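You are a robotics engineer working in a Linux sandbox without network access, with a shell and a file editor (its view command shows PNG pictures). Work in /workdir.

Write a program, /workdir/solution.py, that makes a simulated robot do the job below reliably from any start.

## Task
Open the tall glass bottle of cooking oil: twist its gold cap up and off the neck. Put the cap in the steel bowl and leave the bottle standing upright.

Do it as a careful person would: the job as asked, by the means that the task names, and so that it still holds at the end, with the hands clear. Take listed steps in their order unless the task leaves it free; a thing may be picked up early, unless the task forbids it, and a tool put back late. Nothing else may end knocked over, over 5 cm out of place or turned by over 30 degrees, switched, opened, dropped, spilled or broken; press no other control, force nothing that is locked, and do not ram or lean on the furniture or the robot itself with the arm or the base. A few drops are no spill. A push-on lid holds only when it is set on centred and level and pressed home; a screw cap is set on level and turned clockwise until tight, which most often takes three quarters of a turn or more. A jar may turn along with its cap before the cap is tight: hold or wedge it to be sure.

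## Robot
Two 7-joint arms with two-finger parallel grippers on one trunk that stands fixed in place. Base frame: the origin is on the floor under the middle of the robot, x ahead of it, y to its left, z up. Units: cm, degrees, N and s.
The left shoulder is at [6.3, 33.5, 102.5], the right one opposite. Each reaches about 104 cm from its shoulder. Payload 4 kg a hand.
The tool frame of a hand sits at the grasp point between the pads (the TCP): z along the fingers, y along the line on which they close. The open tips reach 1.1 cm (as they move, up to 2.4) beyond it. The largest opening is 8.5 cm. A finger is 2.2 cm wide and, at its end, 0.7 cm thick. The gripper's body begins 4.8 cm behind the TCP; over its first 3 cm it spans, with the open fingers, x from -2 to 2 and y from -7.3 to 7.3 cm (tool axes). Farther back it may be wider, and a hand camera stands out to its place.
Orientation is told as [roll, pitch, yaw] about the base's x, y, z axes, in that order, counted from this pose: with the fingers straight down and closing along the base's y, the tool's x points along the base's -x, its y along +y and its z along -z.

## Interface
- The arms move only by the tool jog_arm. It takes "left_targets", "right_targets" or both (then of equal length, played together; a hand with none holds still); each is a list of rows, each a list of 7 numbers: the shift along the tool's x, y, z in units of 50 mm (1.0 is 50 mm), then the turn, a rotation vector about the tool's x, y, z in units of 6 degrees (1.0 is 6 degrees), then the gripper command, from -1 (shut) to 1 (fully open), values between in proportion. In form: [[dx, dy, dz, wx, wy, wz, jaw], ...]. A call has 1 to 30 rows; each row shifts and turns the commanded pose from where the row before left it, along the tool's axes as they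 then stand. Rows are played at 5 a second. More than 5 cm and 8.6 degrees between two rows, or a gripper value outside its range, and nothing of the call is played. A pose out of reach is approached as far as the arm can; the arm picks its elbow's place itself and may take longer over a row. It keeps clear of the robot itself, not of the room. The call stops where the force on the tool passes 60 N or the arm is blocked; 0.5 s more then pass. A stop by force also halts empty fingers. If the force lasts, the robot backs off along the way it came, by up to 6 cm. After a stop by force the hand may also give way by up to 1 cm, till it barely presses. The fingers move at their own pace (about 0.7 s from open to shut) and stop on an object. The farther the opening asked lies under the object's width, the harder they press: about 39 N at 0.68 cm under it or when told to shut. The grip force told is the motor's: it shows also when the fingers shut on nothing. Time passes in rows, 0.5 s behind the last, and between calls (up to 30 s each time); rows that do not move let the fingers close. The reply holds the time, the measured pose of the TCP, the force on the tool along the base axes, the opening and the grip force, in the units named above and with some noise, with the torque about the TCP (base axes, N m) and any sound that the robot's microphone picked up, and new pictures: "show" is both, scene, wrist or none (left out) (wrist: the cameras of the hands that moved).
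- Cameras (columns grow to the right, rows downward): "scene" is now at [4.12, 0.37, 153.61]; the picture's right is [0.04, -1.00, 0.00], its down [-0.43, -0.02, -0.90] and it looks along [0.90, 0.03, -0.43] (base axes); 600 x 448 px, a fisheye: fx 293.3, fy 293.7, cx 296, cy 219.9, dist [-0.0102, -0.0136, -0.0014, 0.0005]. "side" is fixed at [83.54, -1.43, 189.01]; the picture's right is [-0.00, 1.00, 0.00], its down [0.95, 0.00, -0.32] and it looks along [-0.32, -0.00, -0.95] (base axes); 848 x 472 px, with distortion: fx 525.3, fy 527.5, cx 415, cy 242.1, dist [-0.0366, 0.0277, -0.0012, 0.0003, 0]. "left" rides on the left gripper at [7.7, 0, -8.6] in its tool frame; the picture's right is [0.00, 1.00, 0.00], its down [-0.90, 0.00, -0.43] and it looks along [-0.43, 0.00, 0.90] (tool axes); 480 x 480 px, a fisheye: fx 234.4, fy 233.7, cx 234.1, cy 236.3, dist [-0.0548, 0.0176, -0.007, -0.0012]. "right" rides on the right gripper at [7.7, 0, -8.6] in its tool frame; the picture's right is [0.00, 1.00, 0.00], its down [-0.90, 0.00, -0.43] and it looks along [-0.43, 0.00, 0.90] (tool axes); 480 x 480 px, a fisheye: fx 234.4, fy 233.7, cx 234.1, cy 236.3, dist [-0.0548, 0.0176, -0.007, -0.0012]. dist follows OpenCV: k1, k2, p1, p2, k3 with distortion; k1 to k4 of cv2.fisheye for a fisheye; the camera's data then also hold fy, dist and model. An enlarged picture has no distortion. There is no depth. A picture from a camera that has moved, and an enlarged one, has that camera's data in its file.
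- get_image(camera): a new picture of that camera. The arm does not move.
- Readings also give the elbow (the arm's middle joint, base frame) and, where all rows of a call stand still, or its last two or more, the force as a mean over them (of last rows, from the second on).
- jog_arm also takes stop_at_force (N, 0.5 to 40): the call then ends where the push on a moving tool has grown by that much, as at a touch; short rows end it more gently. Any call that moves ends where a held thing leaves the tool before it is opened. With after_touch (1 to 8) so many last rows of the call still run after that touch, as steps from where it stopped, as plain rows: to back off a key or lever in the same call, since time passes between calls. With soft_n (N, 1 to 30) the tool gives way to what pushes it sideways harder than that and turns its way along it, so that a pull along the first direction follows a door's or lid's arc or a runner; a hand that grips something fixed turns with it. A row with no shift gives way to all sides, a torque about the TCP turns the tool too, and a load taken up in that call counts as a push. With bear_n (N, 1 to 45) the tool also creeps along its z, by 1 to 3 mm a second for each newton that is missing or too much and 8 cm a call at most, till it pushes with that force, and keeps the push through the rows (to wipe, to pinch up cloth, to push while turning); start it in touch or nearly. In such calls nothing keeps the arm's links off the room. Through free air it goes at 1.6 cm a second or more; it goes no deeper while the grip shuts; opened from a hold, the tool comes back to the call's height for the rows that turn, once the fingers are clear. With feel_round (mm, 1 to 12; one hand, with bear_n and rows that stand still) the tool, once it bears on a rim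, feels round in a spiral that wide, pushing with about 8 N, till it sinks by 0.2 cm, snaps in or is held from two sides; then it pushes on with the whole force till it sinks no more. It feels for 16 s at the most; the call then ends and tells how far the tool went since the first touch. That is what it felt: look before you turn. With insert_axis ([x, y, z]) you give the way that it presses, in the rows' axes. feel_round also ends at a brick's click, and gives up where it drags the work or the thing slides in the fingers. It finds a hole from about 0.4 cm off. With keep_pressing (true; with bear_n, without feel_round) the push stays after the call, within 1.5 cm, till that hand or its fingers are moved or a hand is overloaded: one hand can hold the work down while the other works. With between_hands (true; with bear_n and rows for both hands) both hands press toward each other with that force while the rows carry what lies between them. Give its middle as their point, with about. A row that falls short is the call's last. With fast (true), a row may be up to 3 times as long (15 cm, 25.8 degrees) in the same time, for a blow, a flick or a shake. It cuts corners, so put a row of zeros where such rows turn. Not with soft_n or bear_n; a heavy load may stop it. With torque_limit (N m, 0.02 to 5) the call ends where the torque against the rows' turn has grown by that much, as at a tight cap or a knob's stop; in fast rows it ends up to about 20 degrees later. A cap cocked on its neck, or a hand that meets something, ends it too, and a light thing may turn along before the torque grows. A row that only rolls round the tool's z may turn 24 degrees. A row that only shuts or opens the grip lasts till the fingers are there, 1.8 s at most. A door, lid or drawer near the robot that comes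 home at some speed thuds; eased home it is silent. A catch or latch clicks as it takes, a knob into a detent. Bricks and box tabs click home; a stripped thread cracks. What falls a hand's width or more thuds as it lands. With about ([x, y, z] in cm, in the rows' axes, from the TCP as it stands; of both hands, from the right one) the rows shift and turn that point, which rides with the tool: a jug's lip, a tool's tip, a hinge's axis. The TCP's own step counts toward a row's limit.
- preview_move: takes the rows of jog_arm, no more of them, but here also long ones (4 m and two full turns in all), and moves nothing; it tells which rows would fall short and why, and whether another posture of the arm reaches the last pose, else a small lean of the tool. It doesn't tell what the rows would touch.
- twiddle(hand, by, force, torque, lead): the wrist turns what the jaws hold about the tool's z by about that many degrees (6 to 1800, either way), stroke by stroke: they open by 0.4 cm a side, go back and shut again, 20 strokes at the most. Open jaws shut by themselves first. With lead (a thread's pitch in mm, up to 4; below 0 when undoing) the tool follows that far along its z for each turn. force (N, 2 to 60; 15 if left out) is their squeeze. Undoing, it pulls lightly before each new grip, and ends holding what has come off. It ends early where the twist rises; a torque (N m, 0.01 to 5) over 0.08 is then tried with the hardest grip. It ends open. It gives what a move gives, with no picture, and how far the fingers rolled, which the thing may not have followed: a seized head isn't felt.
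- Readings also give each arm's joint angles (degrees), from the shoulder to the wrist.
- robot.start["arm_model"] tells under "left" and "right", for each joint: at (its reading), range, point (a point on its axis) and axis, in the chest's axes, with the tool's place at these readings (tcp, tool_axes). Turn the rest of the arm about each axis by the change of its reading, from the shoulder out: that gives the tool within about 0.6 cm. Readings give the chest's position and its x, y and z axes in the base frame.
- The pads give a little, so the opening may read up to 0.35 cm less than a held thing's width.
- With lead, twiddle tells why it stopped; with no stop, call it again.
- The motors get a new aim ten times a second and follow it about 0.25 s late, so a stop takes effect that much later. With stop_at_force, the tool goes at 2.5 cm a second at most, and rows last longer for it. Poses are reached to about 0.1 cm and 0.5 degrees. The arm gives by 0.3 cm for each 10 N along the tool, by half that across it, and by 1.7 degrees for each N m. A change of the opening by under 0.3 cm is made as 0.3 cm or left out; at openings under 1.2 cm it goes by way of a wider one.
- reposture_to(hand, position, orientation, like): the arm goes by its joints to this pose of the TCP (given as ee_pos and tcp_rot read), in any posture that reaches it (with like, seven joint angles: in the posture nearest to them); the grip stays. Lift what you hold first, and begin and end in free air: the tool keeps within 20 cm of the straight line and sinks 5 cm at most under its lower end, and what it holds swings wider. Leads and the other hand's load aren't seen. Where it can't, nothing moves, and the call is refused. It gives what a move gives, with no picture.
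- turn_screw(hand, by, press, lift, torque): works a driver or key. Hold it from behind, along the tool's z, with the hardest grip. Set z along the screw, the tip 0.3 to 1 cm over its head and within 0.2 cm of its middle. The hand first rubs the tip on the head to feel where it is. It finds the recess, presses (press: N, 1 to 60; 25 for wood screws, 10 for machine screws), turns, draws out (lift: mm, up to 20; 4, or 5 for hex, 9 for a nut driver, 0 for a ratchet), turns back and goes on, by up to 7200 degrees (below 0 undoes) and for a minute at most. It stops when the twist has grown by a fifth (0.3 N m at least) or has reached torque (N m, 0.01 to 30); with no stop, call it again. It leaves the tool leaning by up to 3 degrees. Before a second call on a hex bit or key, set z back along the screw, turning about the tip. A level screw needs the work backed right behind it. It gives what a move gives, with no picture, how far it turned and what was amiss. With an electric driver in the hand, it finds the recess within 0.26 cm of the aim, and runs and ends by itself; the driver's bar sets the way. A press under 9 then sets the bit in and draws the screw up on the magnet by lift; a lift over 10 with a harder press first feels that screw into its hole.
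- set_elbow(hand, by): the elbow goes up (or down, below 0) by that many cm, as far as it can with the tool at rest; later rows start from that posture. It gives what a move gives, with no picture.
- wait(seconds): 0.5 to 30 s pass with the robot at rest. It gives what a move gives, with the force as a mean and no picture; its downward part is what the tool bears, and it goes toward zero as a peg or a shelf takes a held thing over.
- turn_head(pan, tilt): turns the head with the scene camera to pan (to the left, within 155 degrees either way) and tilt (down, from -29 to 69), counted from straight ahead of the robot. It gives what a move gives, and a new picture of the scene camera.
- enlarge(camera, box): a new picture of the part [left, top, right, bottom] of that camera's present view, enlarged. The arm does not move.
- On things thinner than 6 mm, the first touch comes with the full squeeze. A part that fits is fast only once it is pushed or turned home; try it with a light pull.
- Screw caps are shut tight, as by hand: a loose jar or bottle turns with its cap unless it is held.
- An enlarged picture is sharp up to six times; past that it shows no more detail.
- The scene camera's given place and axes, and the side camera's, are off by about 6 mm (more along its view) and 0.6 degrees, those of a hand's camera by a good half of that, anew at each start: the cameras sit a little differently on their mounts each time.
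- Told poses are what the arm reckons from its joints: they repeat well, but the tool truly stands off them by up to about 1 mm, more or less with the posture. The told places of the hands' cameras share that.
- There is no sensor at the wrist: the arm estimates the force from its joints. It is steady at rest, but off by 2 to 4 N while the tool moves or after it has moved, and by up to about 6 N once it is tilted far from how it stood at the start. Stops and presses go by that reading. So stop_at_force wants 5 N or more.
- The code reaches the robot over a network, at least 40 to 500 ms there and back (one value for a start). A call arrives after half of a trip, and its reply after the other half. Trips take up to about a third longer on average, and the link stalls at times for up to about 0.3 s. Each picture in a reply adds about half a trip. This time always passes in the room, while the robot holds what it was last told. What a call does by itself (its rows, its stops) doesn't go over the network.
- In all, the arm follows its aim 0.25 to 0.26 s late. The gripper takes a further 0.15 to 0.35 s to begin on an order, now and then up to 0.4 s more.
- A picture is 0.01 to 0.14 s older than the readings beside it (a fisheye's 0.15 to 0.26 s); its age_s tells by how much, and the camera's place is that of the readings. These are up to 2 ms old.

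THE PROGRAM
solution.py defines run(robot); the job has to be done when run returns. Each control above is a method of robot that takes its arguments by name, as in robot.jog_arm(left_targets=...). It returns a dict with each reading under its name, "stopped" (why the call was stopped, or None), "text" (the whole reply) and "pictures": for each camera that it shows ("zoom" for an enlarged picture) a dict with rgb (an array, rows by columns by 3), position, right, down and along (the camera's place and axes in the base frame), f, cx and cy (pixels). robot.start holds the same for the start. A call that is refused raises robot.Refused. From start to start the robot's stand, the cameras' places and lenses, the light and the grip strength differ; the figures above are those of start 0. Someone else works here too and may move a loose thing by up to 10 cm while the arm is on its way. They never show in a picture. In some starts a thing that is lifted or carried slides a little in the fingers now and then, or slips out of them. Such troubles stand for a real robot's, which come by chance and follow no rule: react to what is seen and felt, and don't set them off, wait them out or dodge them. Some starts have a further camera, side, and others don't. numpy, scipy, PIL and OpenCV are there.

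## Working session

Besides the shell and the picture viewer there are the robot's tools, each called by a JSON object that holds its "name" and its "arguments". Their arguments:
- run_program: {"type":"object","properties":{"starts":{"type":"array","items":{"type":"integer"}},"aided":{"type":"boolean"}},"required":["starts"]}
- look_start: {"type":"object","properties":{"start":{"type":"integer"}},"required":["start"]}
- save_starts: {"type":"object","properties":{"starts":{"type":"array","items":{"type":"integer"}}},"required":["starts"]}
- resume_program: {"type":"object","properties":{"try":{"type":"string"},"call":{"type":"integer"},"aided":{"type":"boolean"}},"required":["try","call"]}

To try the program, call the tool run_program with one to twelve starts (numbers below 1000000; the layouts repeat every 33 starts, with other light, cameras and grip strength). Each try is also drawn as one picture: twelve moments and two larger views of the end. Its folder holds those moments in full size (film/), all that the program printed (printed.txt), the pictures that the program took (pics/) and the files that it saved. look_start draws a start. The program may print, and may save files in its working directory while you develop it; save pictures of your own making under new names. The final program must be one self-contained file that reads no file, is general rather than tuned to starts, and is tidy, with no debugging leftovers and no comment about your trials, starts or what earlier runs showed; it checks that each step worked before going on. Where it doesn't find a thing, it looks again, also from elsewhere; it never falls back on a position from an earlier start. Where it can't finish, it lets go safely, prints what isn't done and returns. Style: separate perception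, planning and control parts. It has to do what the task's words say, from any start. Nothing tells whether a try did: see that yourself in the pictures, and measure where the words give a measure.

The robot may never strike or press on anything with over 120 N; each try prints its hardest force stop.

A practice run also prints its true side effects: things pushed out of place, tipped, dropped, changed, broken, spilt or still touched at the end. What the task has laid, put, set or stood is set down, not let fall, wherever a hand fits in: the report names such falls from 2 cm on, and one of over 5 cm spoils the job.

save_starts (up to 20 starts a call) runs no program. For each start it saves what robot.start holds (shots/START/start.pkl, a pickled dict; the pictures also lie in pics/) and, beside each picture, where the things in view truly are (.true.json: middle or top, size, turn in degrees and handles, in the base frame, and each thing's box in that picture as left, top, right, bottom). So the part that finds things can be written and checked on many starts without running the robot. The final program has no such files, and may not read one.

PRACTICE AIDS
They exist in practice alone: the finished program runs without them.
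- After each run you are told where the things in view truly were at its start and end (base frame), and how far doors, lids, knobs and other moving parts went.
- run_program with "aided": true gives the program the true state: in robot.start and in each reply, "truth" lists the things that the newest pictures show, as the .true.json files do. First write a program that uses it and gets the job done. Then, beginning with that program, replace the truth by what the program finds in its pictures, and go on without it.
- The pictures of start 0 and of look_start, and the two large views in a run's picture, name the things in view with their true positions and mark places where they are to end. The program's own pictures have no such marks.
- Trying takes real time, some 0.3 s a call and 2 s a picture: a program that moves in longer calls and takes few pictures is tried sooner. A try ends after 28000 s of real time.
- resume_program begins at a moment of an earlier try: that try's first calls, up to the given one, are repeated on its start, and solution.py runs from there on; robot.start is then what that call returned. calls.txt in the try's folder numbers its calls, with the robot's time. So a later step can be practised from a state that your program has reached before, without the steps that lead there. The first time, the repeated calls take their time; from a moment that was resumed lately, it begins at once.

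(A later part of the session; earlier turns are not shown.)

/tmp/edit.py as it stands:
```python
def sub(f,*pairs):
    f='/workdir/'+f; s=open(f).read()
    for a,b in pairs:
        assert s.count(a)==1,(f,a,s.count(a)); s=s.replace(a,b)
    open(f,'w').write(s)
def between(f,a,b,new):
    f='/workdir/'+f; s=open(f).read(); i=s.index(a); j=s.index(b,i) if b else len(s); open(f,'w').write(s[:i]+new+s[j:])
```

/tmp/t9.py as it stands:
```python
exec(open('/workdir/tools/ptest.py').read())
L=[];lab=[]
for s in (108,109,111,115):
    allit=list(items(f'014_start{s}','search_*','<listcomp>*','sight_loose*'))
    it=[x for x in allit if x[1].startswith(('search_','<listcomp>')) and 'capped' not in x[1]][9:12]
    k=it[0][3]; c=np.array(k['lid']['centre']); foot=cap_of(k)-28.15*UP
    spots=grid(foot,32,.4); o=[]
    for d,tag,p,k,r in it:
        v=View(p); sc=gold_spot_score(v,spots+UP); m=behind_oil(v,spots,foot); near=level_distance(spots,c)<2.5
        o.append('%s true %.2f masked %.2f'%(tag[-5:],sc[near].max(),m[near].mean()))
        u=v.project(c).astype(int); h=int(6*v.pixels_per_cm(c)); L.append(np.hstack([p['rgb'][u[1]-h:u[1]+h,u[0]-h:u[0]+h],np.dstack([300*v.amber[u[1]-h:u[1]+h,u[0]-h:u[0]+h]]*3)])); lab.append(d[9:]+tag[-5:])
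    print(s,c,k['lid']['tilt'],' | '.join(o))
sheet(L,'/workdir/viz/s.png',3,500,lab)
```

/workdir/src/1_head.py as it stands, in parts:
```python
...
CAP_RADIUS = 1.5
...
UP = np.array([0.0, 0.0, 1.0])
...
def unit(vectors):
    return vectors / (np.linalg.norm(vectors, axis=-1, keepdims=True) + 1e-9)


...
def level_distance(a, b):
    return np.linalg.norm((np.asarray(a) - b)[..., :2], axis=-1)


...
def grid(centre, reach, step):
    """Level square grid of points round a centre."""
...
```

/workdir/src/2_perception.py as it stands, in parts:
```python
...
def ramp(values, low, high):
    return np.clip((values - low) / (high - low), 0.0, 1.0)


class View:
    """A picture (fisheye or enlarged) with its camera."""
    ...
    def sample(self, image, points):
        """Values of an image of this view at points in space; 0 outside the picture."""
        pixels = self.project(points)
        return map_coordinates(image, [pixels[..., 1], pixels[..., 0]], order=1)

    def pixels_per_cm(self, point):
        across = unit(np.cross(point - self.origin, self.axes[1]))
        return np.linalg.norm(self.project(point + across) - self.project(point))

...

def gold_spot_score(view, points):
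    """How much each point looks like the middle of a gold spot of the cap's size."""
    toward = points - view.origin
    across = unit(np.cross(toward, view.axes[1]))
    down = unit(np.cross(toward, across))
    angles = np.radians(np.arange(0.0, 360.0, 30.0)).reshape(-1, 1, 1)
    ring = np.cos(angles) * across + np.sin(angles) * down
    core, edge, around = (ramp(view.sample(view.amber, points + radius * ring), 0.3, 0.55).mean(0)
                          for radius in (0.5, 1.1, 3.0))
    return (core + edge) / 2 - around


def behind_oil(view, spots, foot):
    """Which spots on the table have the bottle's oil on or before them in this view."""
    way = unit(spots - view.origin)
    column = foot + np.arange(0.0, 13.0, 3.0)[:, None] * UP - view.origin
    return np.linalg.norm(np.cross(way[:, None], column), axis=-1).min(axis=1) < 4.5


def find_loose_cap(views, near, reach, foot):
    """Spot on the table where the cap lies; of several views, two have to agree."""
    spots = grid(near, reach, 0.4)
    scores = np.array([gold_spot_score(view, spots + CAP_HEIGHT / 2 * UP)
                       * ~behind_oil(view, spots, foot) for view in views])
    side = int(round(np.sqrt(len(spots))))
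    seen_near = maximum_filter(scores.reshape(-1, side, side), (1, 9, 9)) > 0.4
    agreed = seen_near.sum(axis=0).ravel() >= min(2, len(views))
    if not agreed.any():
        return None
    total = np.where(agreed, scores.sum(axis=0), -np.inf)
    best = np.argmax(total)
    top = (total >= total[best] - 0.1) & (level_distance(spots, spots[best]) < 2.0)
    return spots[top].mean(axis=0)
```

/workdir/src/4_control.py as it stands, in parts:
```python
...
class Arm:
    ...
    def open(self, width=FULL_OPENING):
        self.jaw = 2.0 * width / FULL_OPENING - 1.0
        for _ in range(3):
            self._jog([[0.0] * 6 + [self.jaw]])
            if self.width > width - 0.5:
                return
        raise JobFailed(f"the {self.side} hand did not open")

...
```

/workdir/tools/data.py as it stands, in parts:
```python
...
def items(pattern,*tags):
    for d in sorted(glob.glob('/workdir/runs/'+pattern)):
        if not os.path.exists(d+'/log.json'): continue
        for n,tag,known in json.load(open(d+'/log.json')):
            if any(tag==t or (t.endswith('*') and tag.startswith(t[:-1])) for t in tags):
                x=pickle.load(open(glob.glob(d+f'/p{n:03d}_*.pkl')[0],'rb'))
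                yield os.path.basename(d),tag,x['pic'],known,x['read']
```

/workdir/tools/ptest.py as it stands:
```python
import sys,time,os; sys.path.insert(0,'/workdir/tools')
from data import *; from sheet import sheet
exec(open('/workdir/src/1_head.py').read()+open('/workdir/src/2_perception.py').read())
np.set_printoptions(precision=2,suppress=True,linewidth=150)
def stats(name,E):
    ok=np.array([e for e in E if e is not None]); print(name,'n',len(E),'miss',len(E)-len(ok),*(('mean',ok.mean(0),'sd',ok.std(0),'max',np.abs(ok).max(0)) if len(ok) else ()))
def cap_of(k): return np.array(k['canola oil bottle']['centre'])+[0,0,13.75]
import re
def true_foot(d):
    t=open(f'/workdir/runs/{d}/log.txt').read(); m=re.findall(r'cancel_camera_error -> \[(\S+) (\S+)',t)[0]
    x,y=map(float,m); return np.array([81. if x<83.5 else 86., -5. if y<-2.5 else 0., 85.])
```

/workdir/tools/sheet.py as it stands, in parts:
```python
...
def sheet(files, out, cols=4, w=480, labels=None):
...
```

```bash
cd /workdir && cat tools/data.py tools/sheet.py && python3 /tmp/t9.py; ls runs
```

```text
import json,pickle,glob,os,numpy as np
def items(pattern,*tags):
    for d in sorted(glob.glob('/workdir/runs/'+pattern)):
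        if not os.path.exists(d+'/log.json'): continue
        for n,tag,known in json.load(open(d+'/log.json')):
            if any(tag==t or (t.endswith('*') and tag.startswith(t[:-1])) for t in tags):
                x=pickle.load(open(glob.glob(d+f'/p{n:03d}_*.pkl')[0],'rb'))
                yield os.path.basename(d),tag,x['pic'],known,x['read']
import sys, cv2, numpy as np
def sheet(files, out, cols=4, w=480, labels=None):
    ims=[]
    for i,f in enumerate(files):
        im=cv2.imread(f) if isinstance(f,str) else np.ascontiguousarray(np.clip(f,0,255).astype("u1")[...,::-1])
        if im is None: im=np.zeros((100,100,3),np.uint8)
        h=int(im.shape[0]*w/im.shape[1]); im=cv2.resize(im,(w,h),interpolation=cv2.INTER_AREA if w<im.shape[1] else cv2.INTER_CUBIC)
        cv2.putText(im,str(labels[i]) if labels else str(i),(5,18),0,0.55,(0,255,0),2); ims.append(im)
    H=max(i.shape[0] for i in ims)
    ims=[np.pad(i,((0,H-i.shape[0]),(0,0),(0,0))) for i in ims]
    while len(ims)%cols: ims.append(np.zeros_like(ims[0]))
    cv2.imwrite(out,np.vstack([np.hstack(ims[i:i+cols]) for i in range(0,len(ims),cols)]))
if __name__=='__main__':
    out=sys.argv[1]; cols=int(sys.argv[2]); w=int(sys.argv[3]); f=sys.argv[4:]
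    sheet(f,out,cols,w,['/'.join(x.split('/')[-3::2]) for x in f])
108 [64.6 -6.2 86. ] 180 scene true 0.21 masked 0.00 | _left true 0.39 masked 0.00 | right true 0.00 masked 0.00
109 [65.6 -0.2 86. ] 180 scene true 0.16 masked 0.00 | _left true 0.18 masked 0.00 | right true 0.00 masked 0.00
111 [61.2 -3.2 86. ] 180 scene true 0.51 masked 0.00 | _left true 0.48 masked 0.00 | right true 0.01 masked 0.00
115 [64.9  3.6 86. ] 180 scene true 0.42 masked 0.00 | _left true 0.22 masked 0.00 | right true 0.00 masked 0.00
003_start0
004_start0
005_start0
006_start0
007_start0
008_start1
008_start2
008_start3
008_start4
008_start5
008_start6
009_start10
009_start11
009_start12
009_start13
009_start14
009_start15
009_start16
009_start7
009_start8
009_start9
010_start11
011_start17
011_start18
011_start19
012_start20
012_start21
012_start22
012_start23
012_start24
012_start25
012_start26
012_start27
012_start28
012_start29
012_start30
012_start31
013_start100
013_start101
013_start102
013_start103
013_start104
013_start105
013_start106
013_start107
014_start108
014_start109
014_start110
014_start111
014_start112
014_start113
014_start114
014_start115
```

View /workdir/viz/s.png

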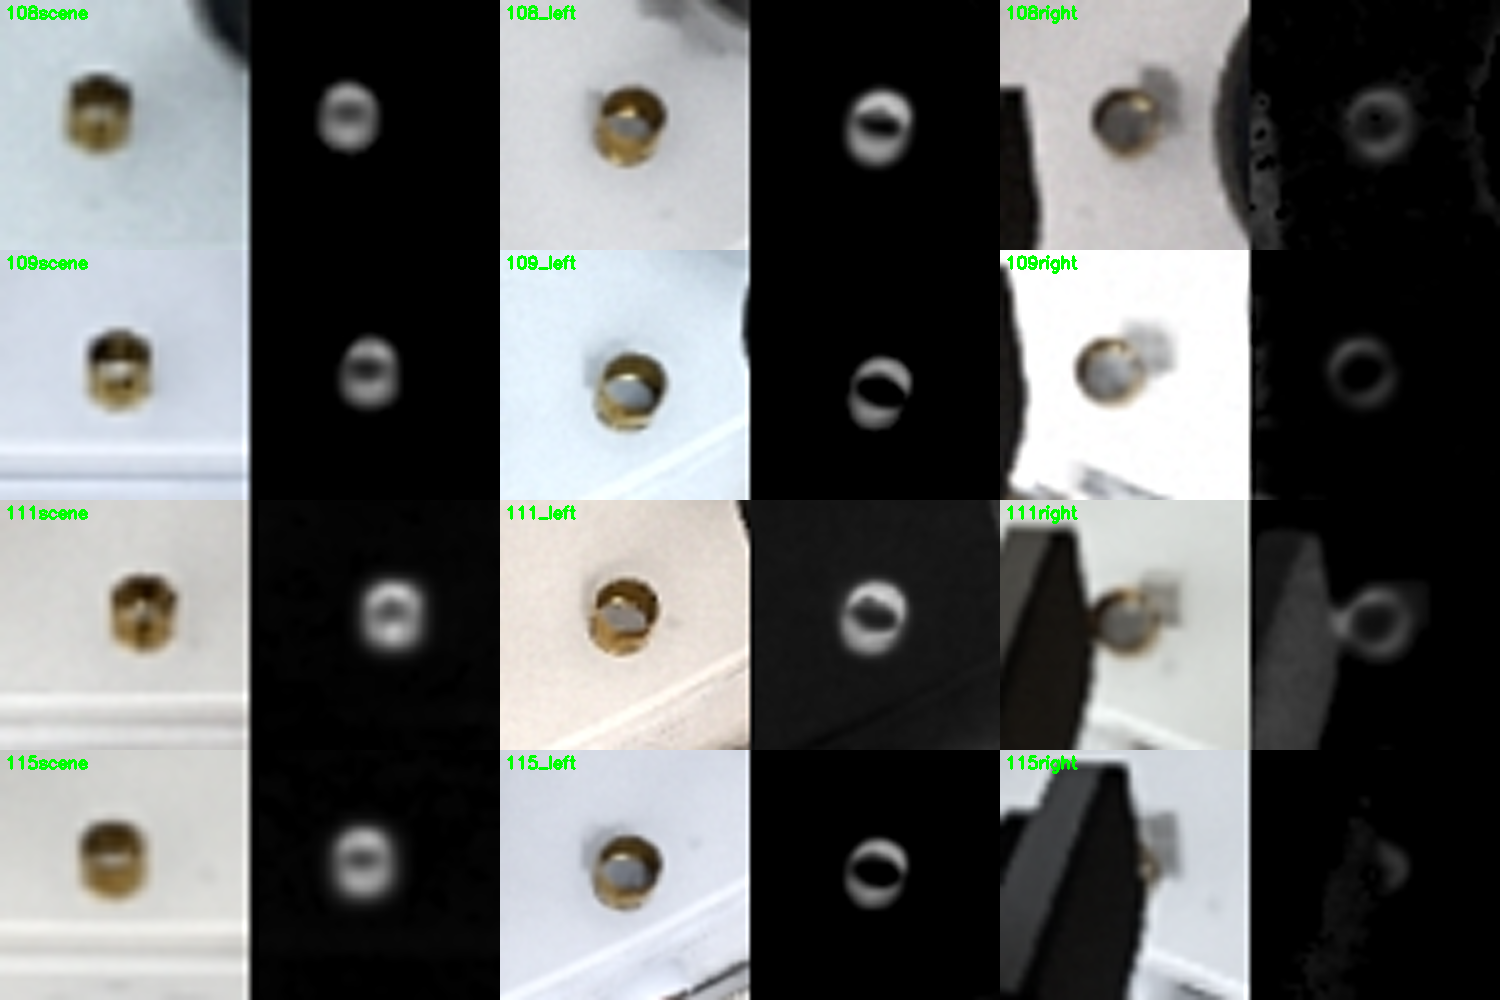

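```bash
cd /workdir && cat > /tmp/t10.py <<'E'
exec(open('/workdir/tools/ptest.py').read())
old=gold_spot_score
def new(view, points):
    toward = points - view.origin
    across = unit(np.cross(toward, view.axes[1]))
    down = unit(np.cross(toward, across))
    angles = np.radians(np.arange(0.0, 360.0, 30.0)).reshape(-1, 1, 1)
    ring = np.cos(angles) * across + np.sin(angles) * down
    wall, around = (np.max([view.sample(view.amber, points + radius * ring) for radius in radii], 0)
                    for radii in ((1.1, 1.4), (2.8,)))
    return ramp(wall - np.quantile(around, 0.7, axis=0), 0.06, 0.22).mean(axis=0)
rows=[];L=[];lab=[]
for pat in ('013_*','014_*'):
  for d,tag,p,k,r in items(pat,'search_scene','search_left','search_right','<listcomp>*','sight_loose*'):
    if 'lid' not in k: continue
    c=np.array(k['lid']['centre'])
    if c[2]>90 or c[2]<80: continue
    foot=cap_of(k)-28.15*UP; v=View(p)
    if 'sight' in tag and 'zoom' not in tag: continue
    spots=grid(foot,32,.4) if 'zoom' not in tag else grid(np.array([c[0],c[1],85.]),14,.4)
    m=behind_oil(v,spots,foot); near=level_distance(spots,c)<2.5; far=level_distance(spots,c)>5
    o=[]
    for f in (old,new):
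        sc=f(v,spots+UP)*~m; j=np.argmax(sc*far); i=np.argmax(sc*near)
        o.append('true %.2f (%.1f) false %.2f at %s'%(sc[near].max(),level_distance(spots[i],c),sc[j],spots[j][:2].round()))
    print(d[9:],tag[-11:],c,k['lid']['tilt'],'|',' | '.join(o))
E
python3 /tmp/t10.py | awk '!seen[$1 $2 $3]++' | cut -c1-190
```

```text
100 earch_scene [110.4  -0.8  86. ] 180 | true -0.00 (64.5) false 0.16 at [115.  -2.] | true 0.00 (64.5) false 0.54 at [54.  3.]
100 search_left [110.4  -0.8  86. ] 180 | true 0.69 (0.8) false 0.55 at [54. -4.] | true 1.00 (0.6) false 1.00 at [54. -5.]
100 earch_right [110.4  -0.8  86. ] 180 | true 0.59 (0.9) false 0.39 at [ 82. -29.] | true 1.00 (0.5) false 1.00 at [ 81. -29.]
101 earch_scene [64.8 -1.6 86. ] 0 | true 0.89 (1.6) false 0.24 at [ 52. -25.] | true 1.00 (1.2) false 0.58 at [51.  4.]
101 search_left [64.8 -1.6 86. ] 0 | true 0.97 (0.8) false 0.43 at [50. -4.] | true 1.00 (1.1) false 1.00 at [50. -5.]
101 earch_right [64.8 -1.6 86. ] 0 | true 0.89 (0.2) false 0.38 at [ 75. -29.] | true 1.00 (0.5) false 1.00 at [ 75. -29.]
102 earch_scene [62.  -3.6 86.6] 90 | true 0.84 (2.2) false 0.26 at [ 52. -31.] | true 1.00 (1.8) false 0.48 at [50. -1.]
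102 search_left [62.  -3.6 86.6] 90 | true 0.46 (1.5) false 0.18 at [ 52. -29.] | true 1.00 (0.6) false 0.89 at [49. -1.]
102 earch_right [62.  -3.6 86.6] 90 | true 0.60 (1.0) false 0.25 at [ 63. -34.] | true 1.00 (0.6) false 0.95 at [ 77. -33.]
103 earch_scene [106.8  -2.2  87. ] 99 | true -0.00 (60.6) false 0.10 at [ 54. -25.] | true 0.00 (60.6) false 0.54 at [54.  3.]
103 search_left [106.8  -2.2  87. ] 99 | true 0.00 (60.6) false 0.62 at [86. 32.] | true 0.00 (60.6) false 0.83 at [54.  2.]
103 earch_right [106.8  -2.2  87. ] 99 | true 0.00 (60.6) false 0.38 at [ 81. -28.] | true 0.00 (60.6) false 0.91 at [ 80. -28.]
104 earch_scene [ 76.8 -16.9  86. ] 180 | true 0.00 (31.7) false 0.09 at [ 49. -26.] | true 0.00 (31.7) false 0.39 at [49.  2.]
104 search_left [ 76.8 -16.9  86. ] 180 | true 0.00 (31.7) false 0.19 at [ 52. -24.] | true 0.00 (2.3) false 0.86 at [49.  2.]
104 earch_right [ 76.8 -16.9  86. ] 180 | true 0.00 (31.7) false 0.24 at [52. 18.] | true 0.00 (31.7) false 0.91 at [ 75. -28.]
105 earch_scene [108.6 -14.3  87.7] 84 | true 0.03 (2.4) false 0.29 at [ 51. -30.] | true 0.32 (2.0) false 0.56 at [50. -1.]
105 search_left [108.6 -14.3  87.7] 84 | true 0.07 (2.3) false 0.30 at [113. -17.] | true 0.39 (2.3) false 1.00 at [113. -17.]
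105 earch_right [108.6 -14.3  87.7] 84 | true 0.26 (2.4) false 0.37 at [52. 14.] | true 0.48 (2.4) false 0.72 at [ 75. -33.]
106 earch_scene [ 80.1 -22.   86. ] 0 | true 0.00 (27.9) false 0.26 at [ 54. -25.] | true 0.10 (2.2) false 0.57 at [54.  3.]
106 search_left [ 80.1 -22.   86. ] 0 | true 0.00 (27.9) false 0.52 at [55. -3.] | true 0.02 (2.2) false 0.97 at [55. -3.]
106 earch_right [ 80.1 -22.   86. ] 0 | true 0.57 (1.2) false 0.47 at [ 54. -30.] | true 0.76 (0.8) false 0.94 at [ 81. -29.]
107 earch_scene [ 84.7 -15.3  86. ] 180 | true 0.69 (0.7) false 0.27 at [ 51. -26.] | true 1.00 (0.7) false 0.55 at [49.  3.]
107 search_left [ 84.7 -15.3  86. ] 180 | true 0.93 (0.7) false 0.38 at [ 50. -24.] | true 1.00 (1.2) false 0.69 at [50.  3.]
107 earch_right [ 84.7 -15.3  86. ] 180 | true 0.17 (1.2) false 0.26 at [ 49. -24.] | true 0.92 (0.4) false 0.99 at [ 76. -28.]
108 earch_scene [64.6 -6.2 86. ] 180 | true 0.22 (1.8) false 0.15 at [ 49. -28.] | true 0.98 (2.0) false 0.39 at [49. -0.]
108 search_left [64.6 -6.2 86. ] 180 | true 0.39 (1.4) false 0.33 at [ 49. -27.] | true 1.00 (0.9) false 0.89 at [49. -3.]
108 earch_right [64.6 -6.2 86. ] 180 | true 0.00 (34.5) false 0.38 at [ 55. -32.] | true 0.77 (0.0) false 0.51 at [54.  5.]
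108 _right_zoom [64.6 -6.2 86. ] 180 | true 0.16 (1.3) false 0.50 at [56. -6.] | true 0.90 (0.0) false 1.00 at [ 53. -11.]
109 earch_scene [65.6 -0.2 86. ] 180 | true 0.16 (0.5) false 0.05 at [ 54. -25.] | true 0.95 (1.1) false 0.28 at [ 56. -24.]
109 search_left [65.6 -0.2 86. ] 180 | true 0.19 (0.5) false 0.15 at [ 55. -24.] | true 0.86 (0.5) false 0.74 at [54. -3.]
109 earch_right [65.6 -0.2 86. ] 180 | true 0.00 (33.8) false 0.32 at [57. 19.] | true 0.43 (1.1) false 0.45 at [56. 20.]
110 earch_scene [ 76.9 -23.8  86.6] 90 | true 0.36 (2.3) false 0.43 at [ 52. -26.] | true 0.45 (2.2) false 0.57 at [50.  3.]
110 search_left [ 76.9 -23.8  86.6] 90 | true 0.00 (29.1) false 0.55 at [49. -3.] | true 0.06 (2.3) false 1.00 at [49. -4.]
110 earch_right [ 76.9 -23.8  86.6] 90 | true 0.78 (0.7) false 0.37 at [52. 20.] | true 1.00 (0.4) false 0.46 at [54. 11.]
110 _right_zoom [ 76.9 -23.8  86.6] 90 | true 0.95 (0.9) false 0.59 at [ 69. -32.] | true 1.00 (0.6) false 1.00 at [ 69. -32.]
111 earch_scene [61.2 -3.2 86. ] 180 | true 0.50 (1.4) false 0.33 at [ 51. -31.] | true 1.00 (1.1) false 0.56 at [49. -2.]
111 search_left [61.2 -3.2 86. ] 180 | true 0.46 (1.9) false 0.46 at [ 51. -29.] | true 1.00 (0.7) false 0.60 at [ 53. -22.]
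111 earch_right [61.2 -3.2 86. ] 180 | true 0.01 (2.5) false 0.42 at [ 55. -32.] | true 0.66 (0.7) false 0.50 at [53.  7.]
111 _right_zoom [61.2 -3.2 86. ] 180 | true 0.22 (0.9) false 0.70 at [ 55. -15.] | true 0.76 (0.6) false 1.00 at [ 56. -16.]
112 earch_scene [ 73.2 -13.2  86.4] 0 | true 0.89 (1.4) false 0.08 at [85.  5.] | true 1.00 (1.1) false 0.42 at [54.  5.]
112 search_left [ 73.2 -13.2  86.4] 0 | true 0.98 (0.4) false 0.34 at [ 54. -15.] | true 1.00 (0.7) false 0.85 at [55. -1.]
112 earch_right [ 73.2 -13.2  86.4] 0 | true 0.96 (0.4) false 0.28 at [ 54. -27.] | true 1.00 (0.2) false 0.77 at [58. 11.]
113 earch_scene [ 68.9 -13.3  86.4] 0 | true 0.97 (2.4) false 0.22 at [ 51. -24.] | true 1.00 (1.7) false 0.52 at [50.  4.]
113 search_left [ 68.9 -13.3  86.4] 0 | true 0.94 (0.6) false 0.30 at [49.  4.] | true 1.00 (1.5) false 0.92 at [49.  4.]
113 earch_right [ 68.9 -13.3  86.4] 0 | true 1.00 (0.6) false 0.38 at [52. 20.] | true 1.00 (0.3) false 0.58 at [ 76. -19.]
114 earch_scene [ 69.1 -19.1  86.4] 0 | true 0.94 (0.3) false 0.18 at [ 50. -30.] | true 1.00 (0.9) false 0.42 at [49. -1.]
114 search_left [ 69.1 -19.1  86.4] 0 | true 0.92 (1.2) false 0.39 at [50. -8.] | true 1.00 (0.5) false 1.00 at [50. -8.]
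114 earch_right [ 69.1 -19.1  86.4] 0 | true 0.98 (0.7) false 0.34 at [ 51. -32.] | true 1.00 (0.6) false 0.86 at [ 74. -12.]
115 earch_scene [64.9  3.6 86. ] 180 | true 0.41 (1.8) false 0.20 at [ 54. -25.] | true 1.00 (1.2) false 0.60 at [54.  4.]
115 search_left [64.9  3.6 86. ] 180 | true 0.22 (1.2) false 0.23 at [55. -3.] | true 0.88 (0.2) false 1.00 at [55. -3.]
115 earch_right [64.9  3.6 86. ] 180 | true 0.00 (37.4) false 0.28 at [58. 19.] | true 0.14 (0.4) false 0.55 at [58. 11.]
115 _right_zoom [64.9  3.6 86. ] 180 | true 0.22 (0.9) false 0.44 at [59. -8.] | true 0.75 (0.4) false 1.00 at [60. -8.]
```

```bash
cd /workdir && cat > /tmp/t11.py <<'E'
exec(open('/workdir/tools/ptest.py').read())
L=[];lab=[]
for s,pat in ((100,'013'),(115,'014')):
    it=[x for x in items(f'{pat}_start{s}','search_scene','search_left','search_right') if x[3]['lid']['centre'][2]<90][:3]
    for d,tag,p,k,r in it: L.append(p['rgb']); lab.append(d+tag)
for s in (108,111,115):
    it=[x for x in items(f'014_start{s}','sight_loose_cap_right_zoom')][:1]
    for d,tag,p,k,r in it: L.append(p['rgb']); lab.append(d+tag)
sheet(L,'/workdir/viz/s.png',3,480,lab)
E
python3 /tmp/t11.py
```

```text
(no output)
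```

View /workdir/viz/s.png

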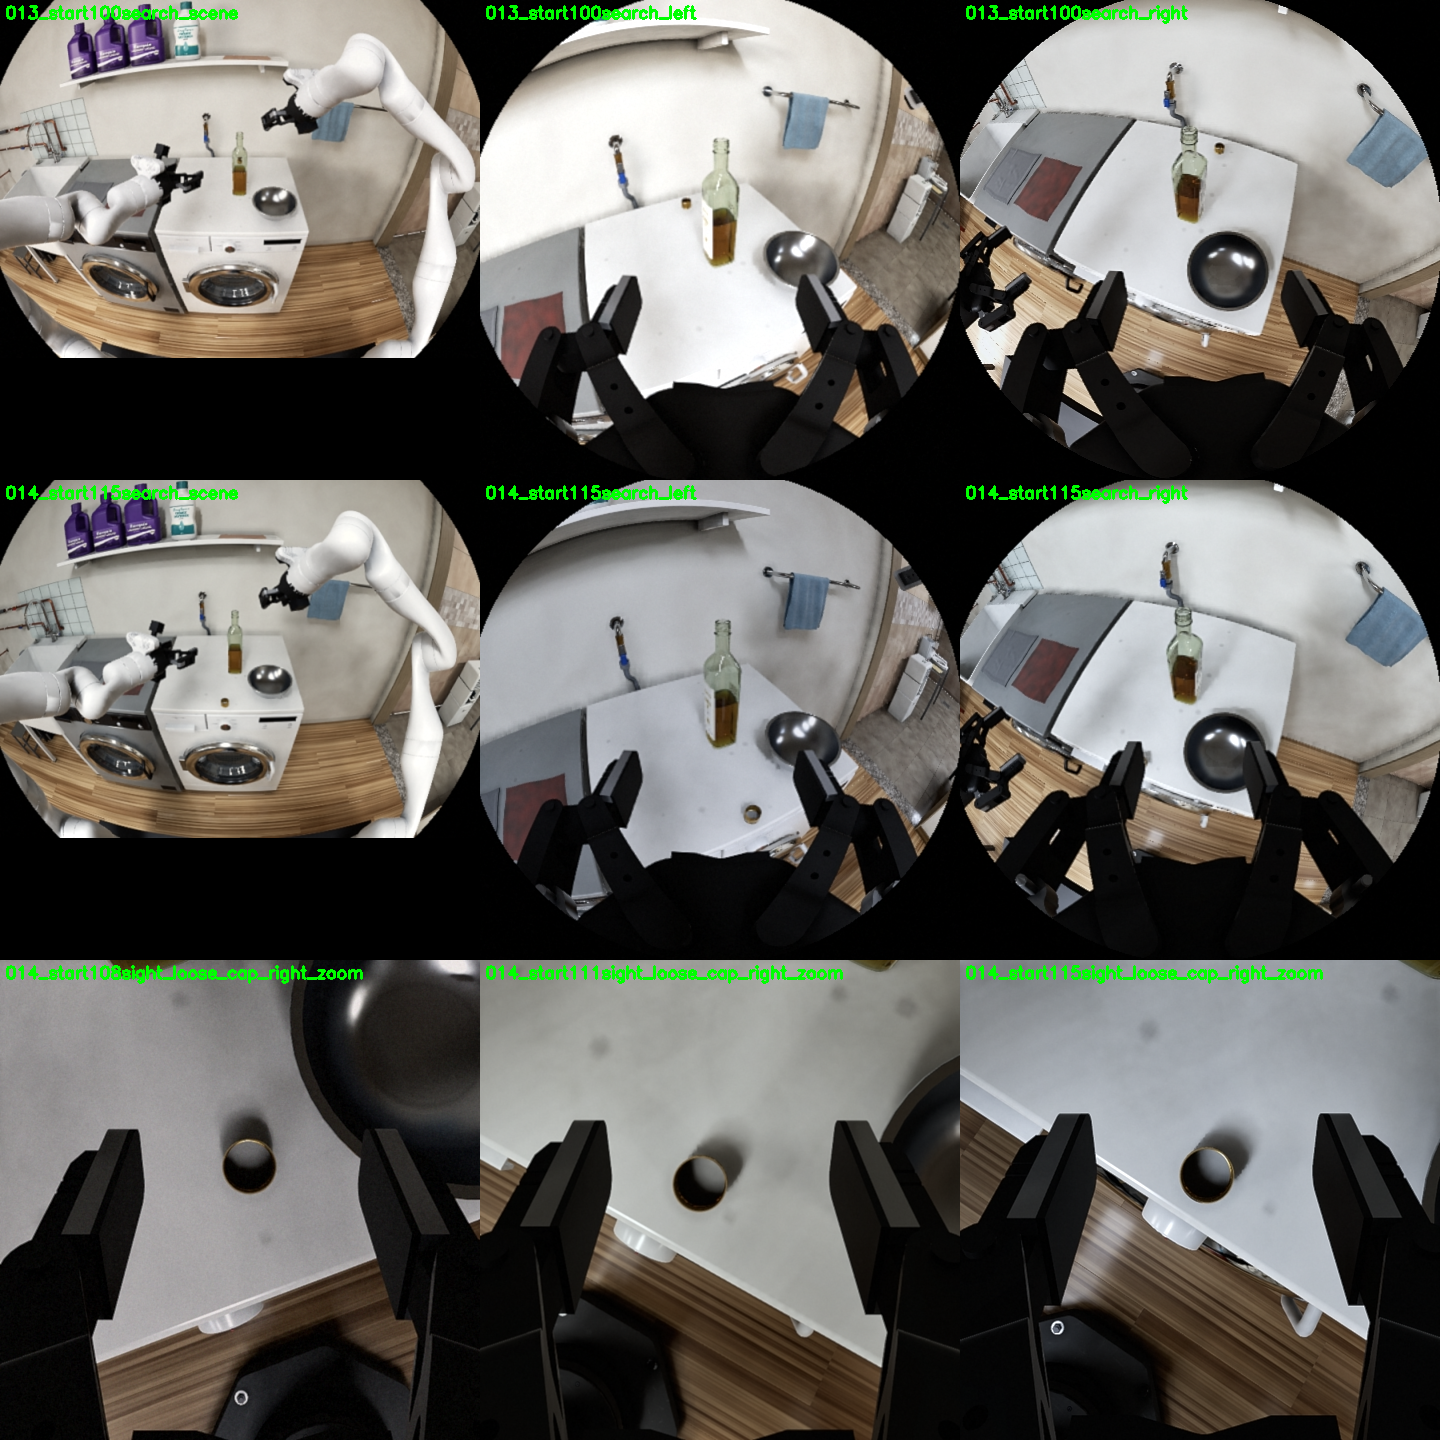

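```bash
cd /workdir && cat > /tmp/t10.py <<'E'
exec(open('/workdir/tools/ptest.py').read())
old=gold_spot_score
def mk(rw,ra,qa,lo,hi,dil):
  def new(view, points):
    toward = points - view.origin
    across = unit(np.cross(toward, view.axes[1]))
    down = unit(np.cross(toward, across))
    angles = np.radians(np.arange(0.0, 360.0, 22.5)).reshape(-1, 1, 1)
    ring = np.cos(angles) * across + np.sin(angles) * down
    amber = maximum_filter(view.amber, 1+2*int(dil*view.pixels_per_cm(points.mean(0))))
    wall = view.sample(amber, points + rw * ring)
    around = np.concatenate([view.sample(view.amber, points + r * ring) for r in ra])
    return ramp(wall - np.quantile(around, qa, axis=0), lo, hi).mean(axis=0)
  return new
F=[old,mk(1.3,(2.8,),1.,.05,.25,.25),mk(1.3,(2.6,3.6),.9,.05,.25,.25),mk(1.3,(2.6,3.6),.96,.05,.25,.25),mk(1.2,(2.8,4.),.96,.05,.3,.3)]
seen=set();R=[]
for pat in ('013_*','014_*'):
  for d,tag,p,k,r in items(pat,'search_scene','search_left','search_right','sight_loose*'):
    if 'lid' not in k: continue
    c=np.array(k['lid']['centre'])
    if c[2]>90 or c[2]<80: continue
    if 'sight' in tag and 'zoom' not in tag: continue
    key=(d,tag,tuple(c.round()))
    if key in seen: continue
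    seen.add(key)
    foot=cap_of(k)-28.15*UP; v=View(p)
    spots=grid(foot,32,.5) if 'zoom' not in tag else grid(np.array([c[0],c[1],85.]),12,.4)
    m=behind_oil(v,spots,foot); near=level_distance(spots,c)<3; far=level_distance(spots,c)>5
    o=[]
    for f in F:
        sc=f(v,spots+UP)*~m; j=np.argmax(sc*far)
        o.append('%.2f/%.2f'%(sc[near].max(),sc[j]))
    print(d[9:],tag[-5:],c.round(),k['lid']['tilt'],'|',' | '.join(o),spots[j][:2].round())
E
python3 /tmp/t10.py | cut -c1-150
```

```text
100 scene [110.  -1.  86.] 180 | -0.00/0.13 | 0.00/0.40 | 0.00/0.40 | 0.00/0.40 | 0.00/0.37 [55.  2.]
100 _left [110.  -1.  86.] 180 | 0.68/0.54 | 1.00/0.23 | 1.00/0.57 | 1.00/0.28 | 1.00/0.22 [55. -4.]
100 right [110.  -1.  86.] 180 | 0.57/0.40 | 0.95/0.08 | 0.95/0.15 | 0.95/0.07 | 1.00/0.17 [58. 20.]
101 scene [65. -2. 86.] 0 | 0.88/0.24 | 1.00/0.44 | 0.99/0.44 | 0.99/0.44 | 1.00/0.46 [50.  4.]
101 _left [65. -2. 86.] 0 | 0.97/0.41 | 1.00/0.55 | 1.00/0.71 | 1.00/0.32 | 1.00/0.41 [50. -4.]
101 right [65. -2. 86.] 0 | 0.86/0.37 | 0.93/0.13 | 0.93/0.15 | 0.93/0.14 | 1.00/0.16 [52. 19.]
102 scene [62. -4. 87.] 90 | 0.86/0.25 | 1.00/0.36 | 1.00/0.36 | 1.00/0.35 | 1.00/0.33 [50. -1.]
102 _left [62. -4. 87.] 90 | 0.43/0.18 | 1.00/0.72 | 1.00/0.79 | 1.00/0.72 | 1.00/0.56 [50. -1.]
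102 right [62. -4. 87.] 90 | 0.58/0.25 | 0.80/0.12 | 0.80/0.20 | 0.80/0.15 | 1.00/0.17 [52. 14.]
103 scene [107.  -2.  87.] 99 | -0.00/0.10 | 0.00/0.42 | 0.00/0.42 | 0.00/0.42 | 0.00/0.42 [55.  3.]
103 _left [107.  -2.  87.] 99 | 0.00/0.62 | 0.00/0.58 | 0.00/0.63 | 0.00/0.53 | 0.00/0.67 [86. 32.]
103 right [107.  -2.  87.] 99 | 0.00/0.38 | 0.00/0.11 | 0.00/0.23 | 0.00/0.04 | 0.00/0.09 [59. 20.]
104 scene [ 77. -17.  86.] 180 | 0.00/0.09 | 0.00/0.29 | 0.00/0.29 | 0.00/0.29 | 0.00/0.25 [50.  3.]
104 _left [ 77. -17.  86.] 180 | 0.00/0.20 | 0.00/0.48 | 0.00/0.77 | 0.00/0.32 | 0.00/0.39 [51. -3.]
104 right [ 77. -17.  86.] 180 | 0.00/0.24 | 0.00/0.15 | 0.00/0.13 | 0.00/0.09 | 0.00/0.12 [52. 19.]
105 scene [109. -14.  88.] 84 | 0.06/0.28 | 0.06/0.42 | 0.18/0.42 | 0.10/0.42 | 0.11/0.41 [50. -1.]
105 _left [109. -14.  88.] 84 | 0.11/0.30 | 0.41/1.00 | 0.51/1.00 | 0.45/1.00 | 0.44/0.99 [113. -17.]
105 right [109. -14.  88.] 84 | 0.36/0.37 | 0.43/0.14 | 0.42/0.11 | 0.40/0.08 | 0.60/0.13 [52. 15.]
106 scene [ 80. -22.  86.] 0 | 0.00/0.26 | 0.00/0.47 | 0.00/0.47 | 0.00/0.47 | 0.00/0.46 [55.  3.]
106 _left [ 80. -22.  86.] 0 | 0.00/0.50 | 0.01/0.41 | 0.01/0.65 | 0.00/0.45 | 0.00/0.34 [56. -3.]
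106 right [ 80. -22.  86.] 0 | 0.55/0.46 | 0.53/0.08 | 0.53/0.12 | 0.52/0.08 | 0.75/0.12 [84. -9.]
107 scene [ 85. -15.  86.] 180 | 0.69/0.27 | 0.72/0.42 | 0.83/0.43 | 0.80/0.43 | 0.85/0.41 [50.  3.]
107 _left [ 85. -15.  86.] 180 | 0.92/0.36 | 1.00/0.34 | 1.00/0.62 | 1.00/0.48 | 1.00/0.56 [50.  2.]
107 right [ 85. -15.  86.] 180 | 0.15/0.27 | 0.76/0.06 | 0.76/0.11 | 0.76/0.06 | 0.94/0.11 [54. 20.]
108 scene [65. -6. 86.] 180 | 0.22/0.15 | 0.83/0.25 | 0.83/0.25 | 0.83/0.25 | 0.85/0.22 [51.  0.]
108 _left [65. -6. 86.] 180 | 0.39/0.33 | 1.00/0.33 | 1.00/0.73 | 1.00/0.46 | 1.00/0.40 [51. -8.]
108 right [65. -6. 86.] 180 | 0.00/0.36 | 0.43/0.06 | 0.60/0.05 | 0.55/0.03 | 0.56/0.10 [52. 14.]
108 _zoom [65. -6. 86.] 180 | 0.16/0.50 | 1.00/0.29 | 1.00/0.37 | 1.00/0.28 | 1.00/0.38 [ 57. -17.]
109 scene [66. -0. 86.] 180 | 0.16/0.06 | 0.76/0.13 | 0.76/0.13 | 0.76/0.13 | 0.79/0.10 [55.  4.]
109 _left [66. -0. 86.] 180 | 0.20/0.15 | 0.94/0.06 | 0.94/0.26 | 0.94/0.05 | 0.89/0.14 [54. -3.]
109 right [66. -0. 86.] 180 | 0.00/0.34 | 0.34/0.11 | 0.37/0.12 | 0.36/0.10 | 0.37/0.17 [56. 20.]
110 scene [ 77. -24.  87.] 90 | 0.47/0.42 | 0.45/0.45 | 0.45/0.45 | 0.44/0.45 | 0.45/0.41 [50.  3.]
110 _left [ 77. -24.  87.] 90 | 0.00/0.54 | 0.00/0.34 | 0.01/0.74 | 0.00/0.21 | 0.00/0.33 [50. -3.]
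110 right [ 77. -24.  87.] 90 | 0.75/0.35 | 0.86/0.07 | 0.87/0.08 | 0.49/0.04 | 0.67/0.10 [72. -4.]
110 _zoom [ 77. -24.  87.] 90 | 0.95/0.59 | 1.00/0.60 | 1.00/0.69 | 1.00/0.55 | 0.98/0.57 [ 67. -17.]
110 _zoom [ 69. -13.  87.] 90 | 0.81/0.45 | 0.63/0.24 | 1.00/0.58 | 0.69/0.33 | 0.72/0.40 [ 77. -19.]
110 scene [ 69. -13.  87.] 90 | 0.87/0.49 | 0.87/0.44 | 0.94/0.44 | 0.90/0.44 | 0.94/0.41 [50.  3.]
110 _left [ 69. -13.  87.] 90 | 0.98/0.55 | 1.00/0.24 | 1.00/0.80 | 1.00/0.23 | 1.00/0.26 [50. -3.]
110 right [ 69. -13.  87.] 90 | 0.65/0.60 | 0.05/0.10 | 0.21/0.12 | 0.04/0.08 | 0.10/0.14 [52. 20.]
111 scene [61. -3. 86.] 180 | 0.53/0.34 | 1.00/0.38 | 1.00/0.40 | 1.00/0.39 | 1.00/0.37 [51. -2.]
111 _left [61. -3. 86.] 180 | 0.44/0.45 | 1.00/0.20 | 1.00/0.29 | 1.00/0.22 | 1.00/0.23 [52. -3.]
111 right [61. -3. 86.] 180 | 0.02/0.41 | 0.05/0.08 | 0.06/0.09 | 0.05/0.07 | 0.09/0.11 [52. 15.]
111 _zoom [61. -3. 86.] 180 | 0.22/0.70 | 1.00/0.73 | 1.00/0.76 | 1.00/0.76 | 0.95/0.93 [56.  7.]
112 scene [ 73. -13.  86.] 0 | 0.88/0.03 | 1.00/0.35 | 1.00/0.35 | 1.00/0.35 | 1.00/0.32 [54.  5.]
112 _left [ 73. -13.  86.] 0 | 0.99/0.35 | 1.00/0.22 | 1.00/0.71 | 1.00/0.31 | 1.00/0.25 [56. -2.]
112 right [ 73. -13.  86.] 0 | 0.93/0.28 | 0.72/0.14 | 0.94/0.50 | 0.82/0.14 | 0.93/0.19 [68. -9.]
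113 scene [ 69. -13.  86.] 0 | 0.96/0.23 | 0.99/0.41 | 0.99/0.41 | 0.97/0.41 | 1.00/0.40 [50.  5.]
113 _left [ 69. -13.  86.] 0 | 0.95/0.30 | 0.97/0.39 | 1.00/0.67 | 0.92/0.57 | 0.98/0.34 [51. -2.]
113 right [ 69. -13.  86.] 0 | 1.00/0.38 | 0.96/0.09 | 0.97/0.21 | 0.96/0.12 | 1.00/0.17 [71. -6.]
114 scene [ 69. -19.  86.] 0 | 0.94/0.17 | 1.00/0.34 | 1.00/0.34 | 0.94/0.34 | 1.00/0.30 [50. -1.]
114 _left [ 69. -19.  86.] 0 | 0.91/0.39 | 0.74/0.31 | 0.94/0.74 | 0.55/0.45 | 0.89/0.41 [50. -8.]
114 right [ 69. -19.  86.] 0 | 0.96/0.34 | 0.99/0.18 | 1.00/0.30 | 0.99/0.23 | 1.00/0.36 [ 63. -18.]
115 scene [65.  4. 86.] 180 | 0.40/0.20 | 0.93/0.39 | 0.92/0.39 | 0.92/0.39 | 0.94/0.40 [55.  4.]
115 _left [65.  4. 86.] 180 | 0.20/0.21 | 0.95/0.33 | 0.95/0.73 | 0.95/0.33 | 0.91/0.33 [56. -5.]
115 right [65.  4. 86.] 180 | 0.00/0.30 | 0.04/0.05 | 0.06/0.08 | 0.04/0.03 | 0.07/0.10 [59. 19.]
115 _zoom [65.  4. 86.] 180 | 0.22/0.44 | 0.99/0.29 | 0.99/1.00 | 0.99/0.35 | 0.94/0.44 [59. 15.]
```

```bash
cd /workdir && python3 - <<'E'
exec(open('/tmp/edit.py').read())
between('src/2_perception.py','def gold_spot_score','def behind_oil','''def gold_spot_score(view, points):
    """How much each point is the middle of a gold disc or ring of the cap's size, standing alone."""
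    toward = points - view.origin
    across = unit(np.cross(toward, view.axes[1]))
    down = unit(np.cross(toward, across))
    angles = np.radians(np.arange(0.0, 360.0, 22.5)).reshape(-1, 1, 1)
    ring = np.cos(angles) * across + np.sin(angles) * down
    thickened = maximum_filter(view.amber, 1 + 2 * int(0.25 * view.pixels_per_cm(points.mean(0))))
    wall = view.sample(thickened, points + (CAP_RADIUS - 0.2) * ring)
    around = view.sample(view.amber, points + (CAP_RADIUS + 1.3) * ring).max(axis=0)
    return ramp(wall - around, 0.05, 0.25).mean(axis=0)


''')
sub('src/2_perception.py',('(1, 9, 9)) > 0.4','(1, 9, 9)) > 0.5'))
E
cat > /tmp/t12.py <<'E'
exec(open('/workdir/tools/ptest.py').read())
L=[];lab=[]
for pat,tags in (('008_*',('p_zoom',)),('009_*',('p_zoom',)),('012_*',('sight_loose_cap_right_zoom','set_cap_in_bowl_right_zoom'))):
  for d,tag,p,k,r in items(pat,*tags):
    v=View(p)
    if 'steel bowl' in k: b=np.array([*k['steel bowl']['centre'][:2],85.]); foot=b+[13,14,0]
    else: foot=true_foot(d); b=foot+[-13,-14,0]
    spots=grid(b,4.5,.4); sc=gold_spot_score(v,spots+UP)
    s=find_loose_cap([v],b,4.5,foot)
    print(d,tag,'%.2f'%sc.max(),None if s is None else (s-b)[:2]); L.append(p['rgb']); lab.append(d[9:]+' %.2f'%sc.max())
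sheet(L,'/workdir/viz/s.png',7,220,lab)
E
python3 /tmp/t12.py
```

```text
008_start1 p_zoom 1.00 [-0.5  -0.23]
008_start2 p_zoom 1.00 [-1.21 -0.19]
008_start3 p_zoom 1.00 [-0.55 -0.3 ]
008_start4 p_zoom 1.00 [-0.38 -0.02]
008_start5 p_zoom 1.00 [-0.9  0.3]
008_start6 p_zoom 1.00 [-1.01 -0.27]
009_start10 p_zoom 1.00 [-0.9  -0.04]
009_start11 p_zoom 0.51 [2.7  1.23]
009_start12 p_zoom 1.00 [-1.12 -0.35]
009_start13 p_zoom 1.00 [-1.23  0.12]
009_start14 p_zoom 1.00 [-0.63 -0.06]
009_start15 p_zoom 1.00 [-1.67 -0.23]
009_start16 p_zoom 1.00 [-1.39 -0.63]
009_start7 p_zoom 1.00 [-1.47 -0.2 ]
009_start8 p_zoom 1.00 [-0.5  -0.23]
009_start9 p_zoom 1.00 [-1.05 -0.25]
012_start20 set_cap_in_bowl_right_zoom 0.60 [ 2.7 -0.3]
012_start21 set_cap_in_bowl_right_zoom 1.00 [-3.1 -0.3]
012_start22 set_cap_in_bowl_right_zoom 1.00 [ 0.3  -0.42]
012_start23 set_cap_in_bowl_right_zoom 0.63 [3.3 0.5]
012_start24 set_cap_in_bowl_right_zoom 1.00 [-0.82 -0.1 ]
012_start25 set_cap_in_bowl_right_zoom 0.95 [2.9 0.5]
012_start26 set_cap_in_bowl_right_zoom 1.00 [-1.05 -0.65]
012_start27 set_cap_in_bowl_right_zoom 1.00 [-1.23 -0.47]
012_start28 set_cap_in_bowl_right_zoom 1.00 [-1.57 -0.53]
012_start29 set_cap_in_bowl_right_zoom 1.00 [ 0.3  -0.21]
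012_start30 set_cap_in_bowl_right_zoom 1.00 [-1.5  -0.37]
012_start31 set_cap_in_bowl_right_zoom 1.00 [-2.5  -1.22]
```

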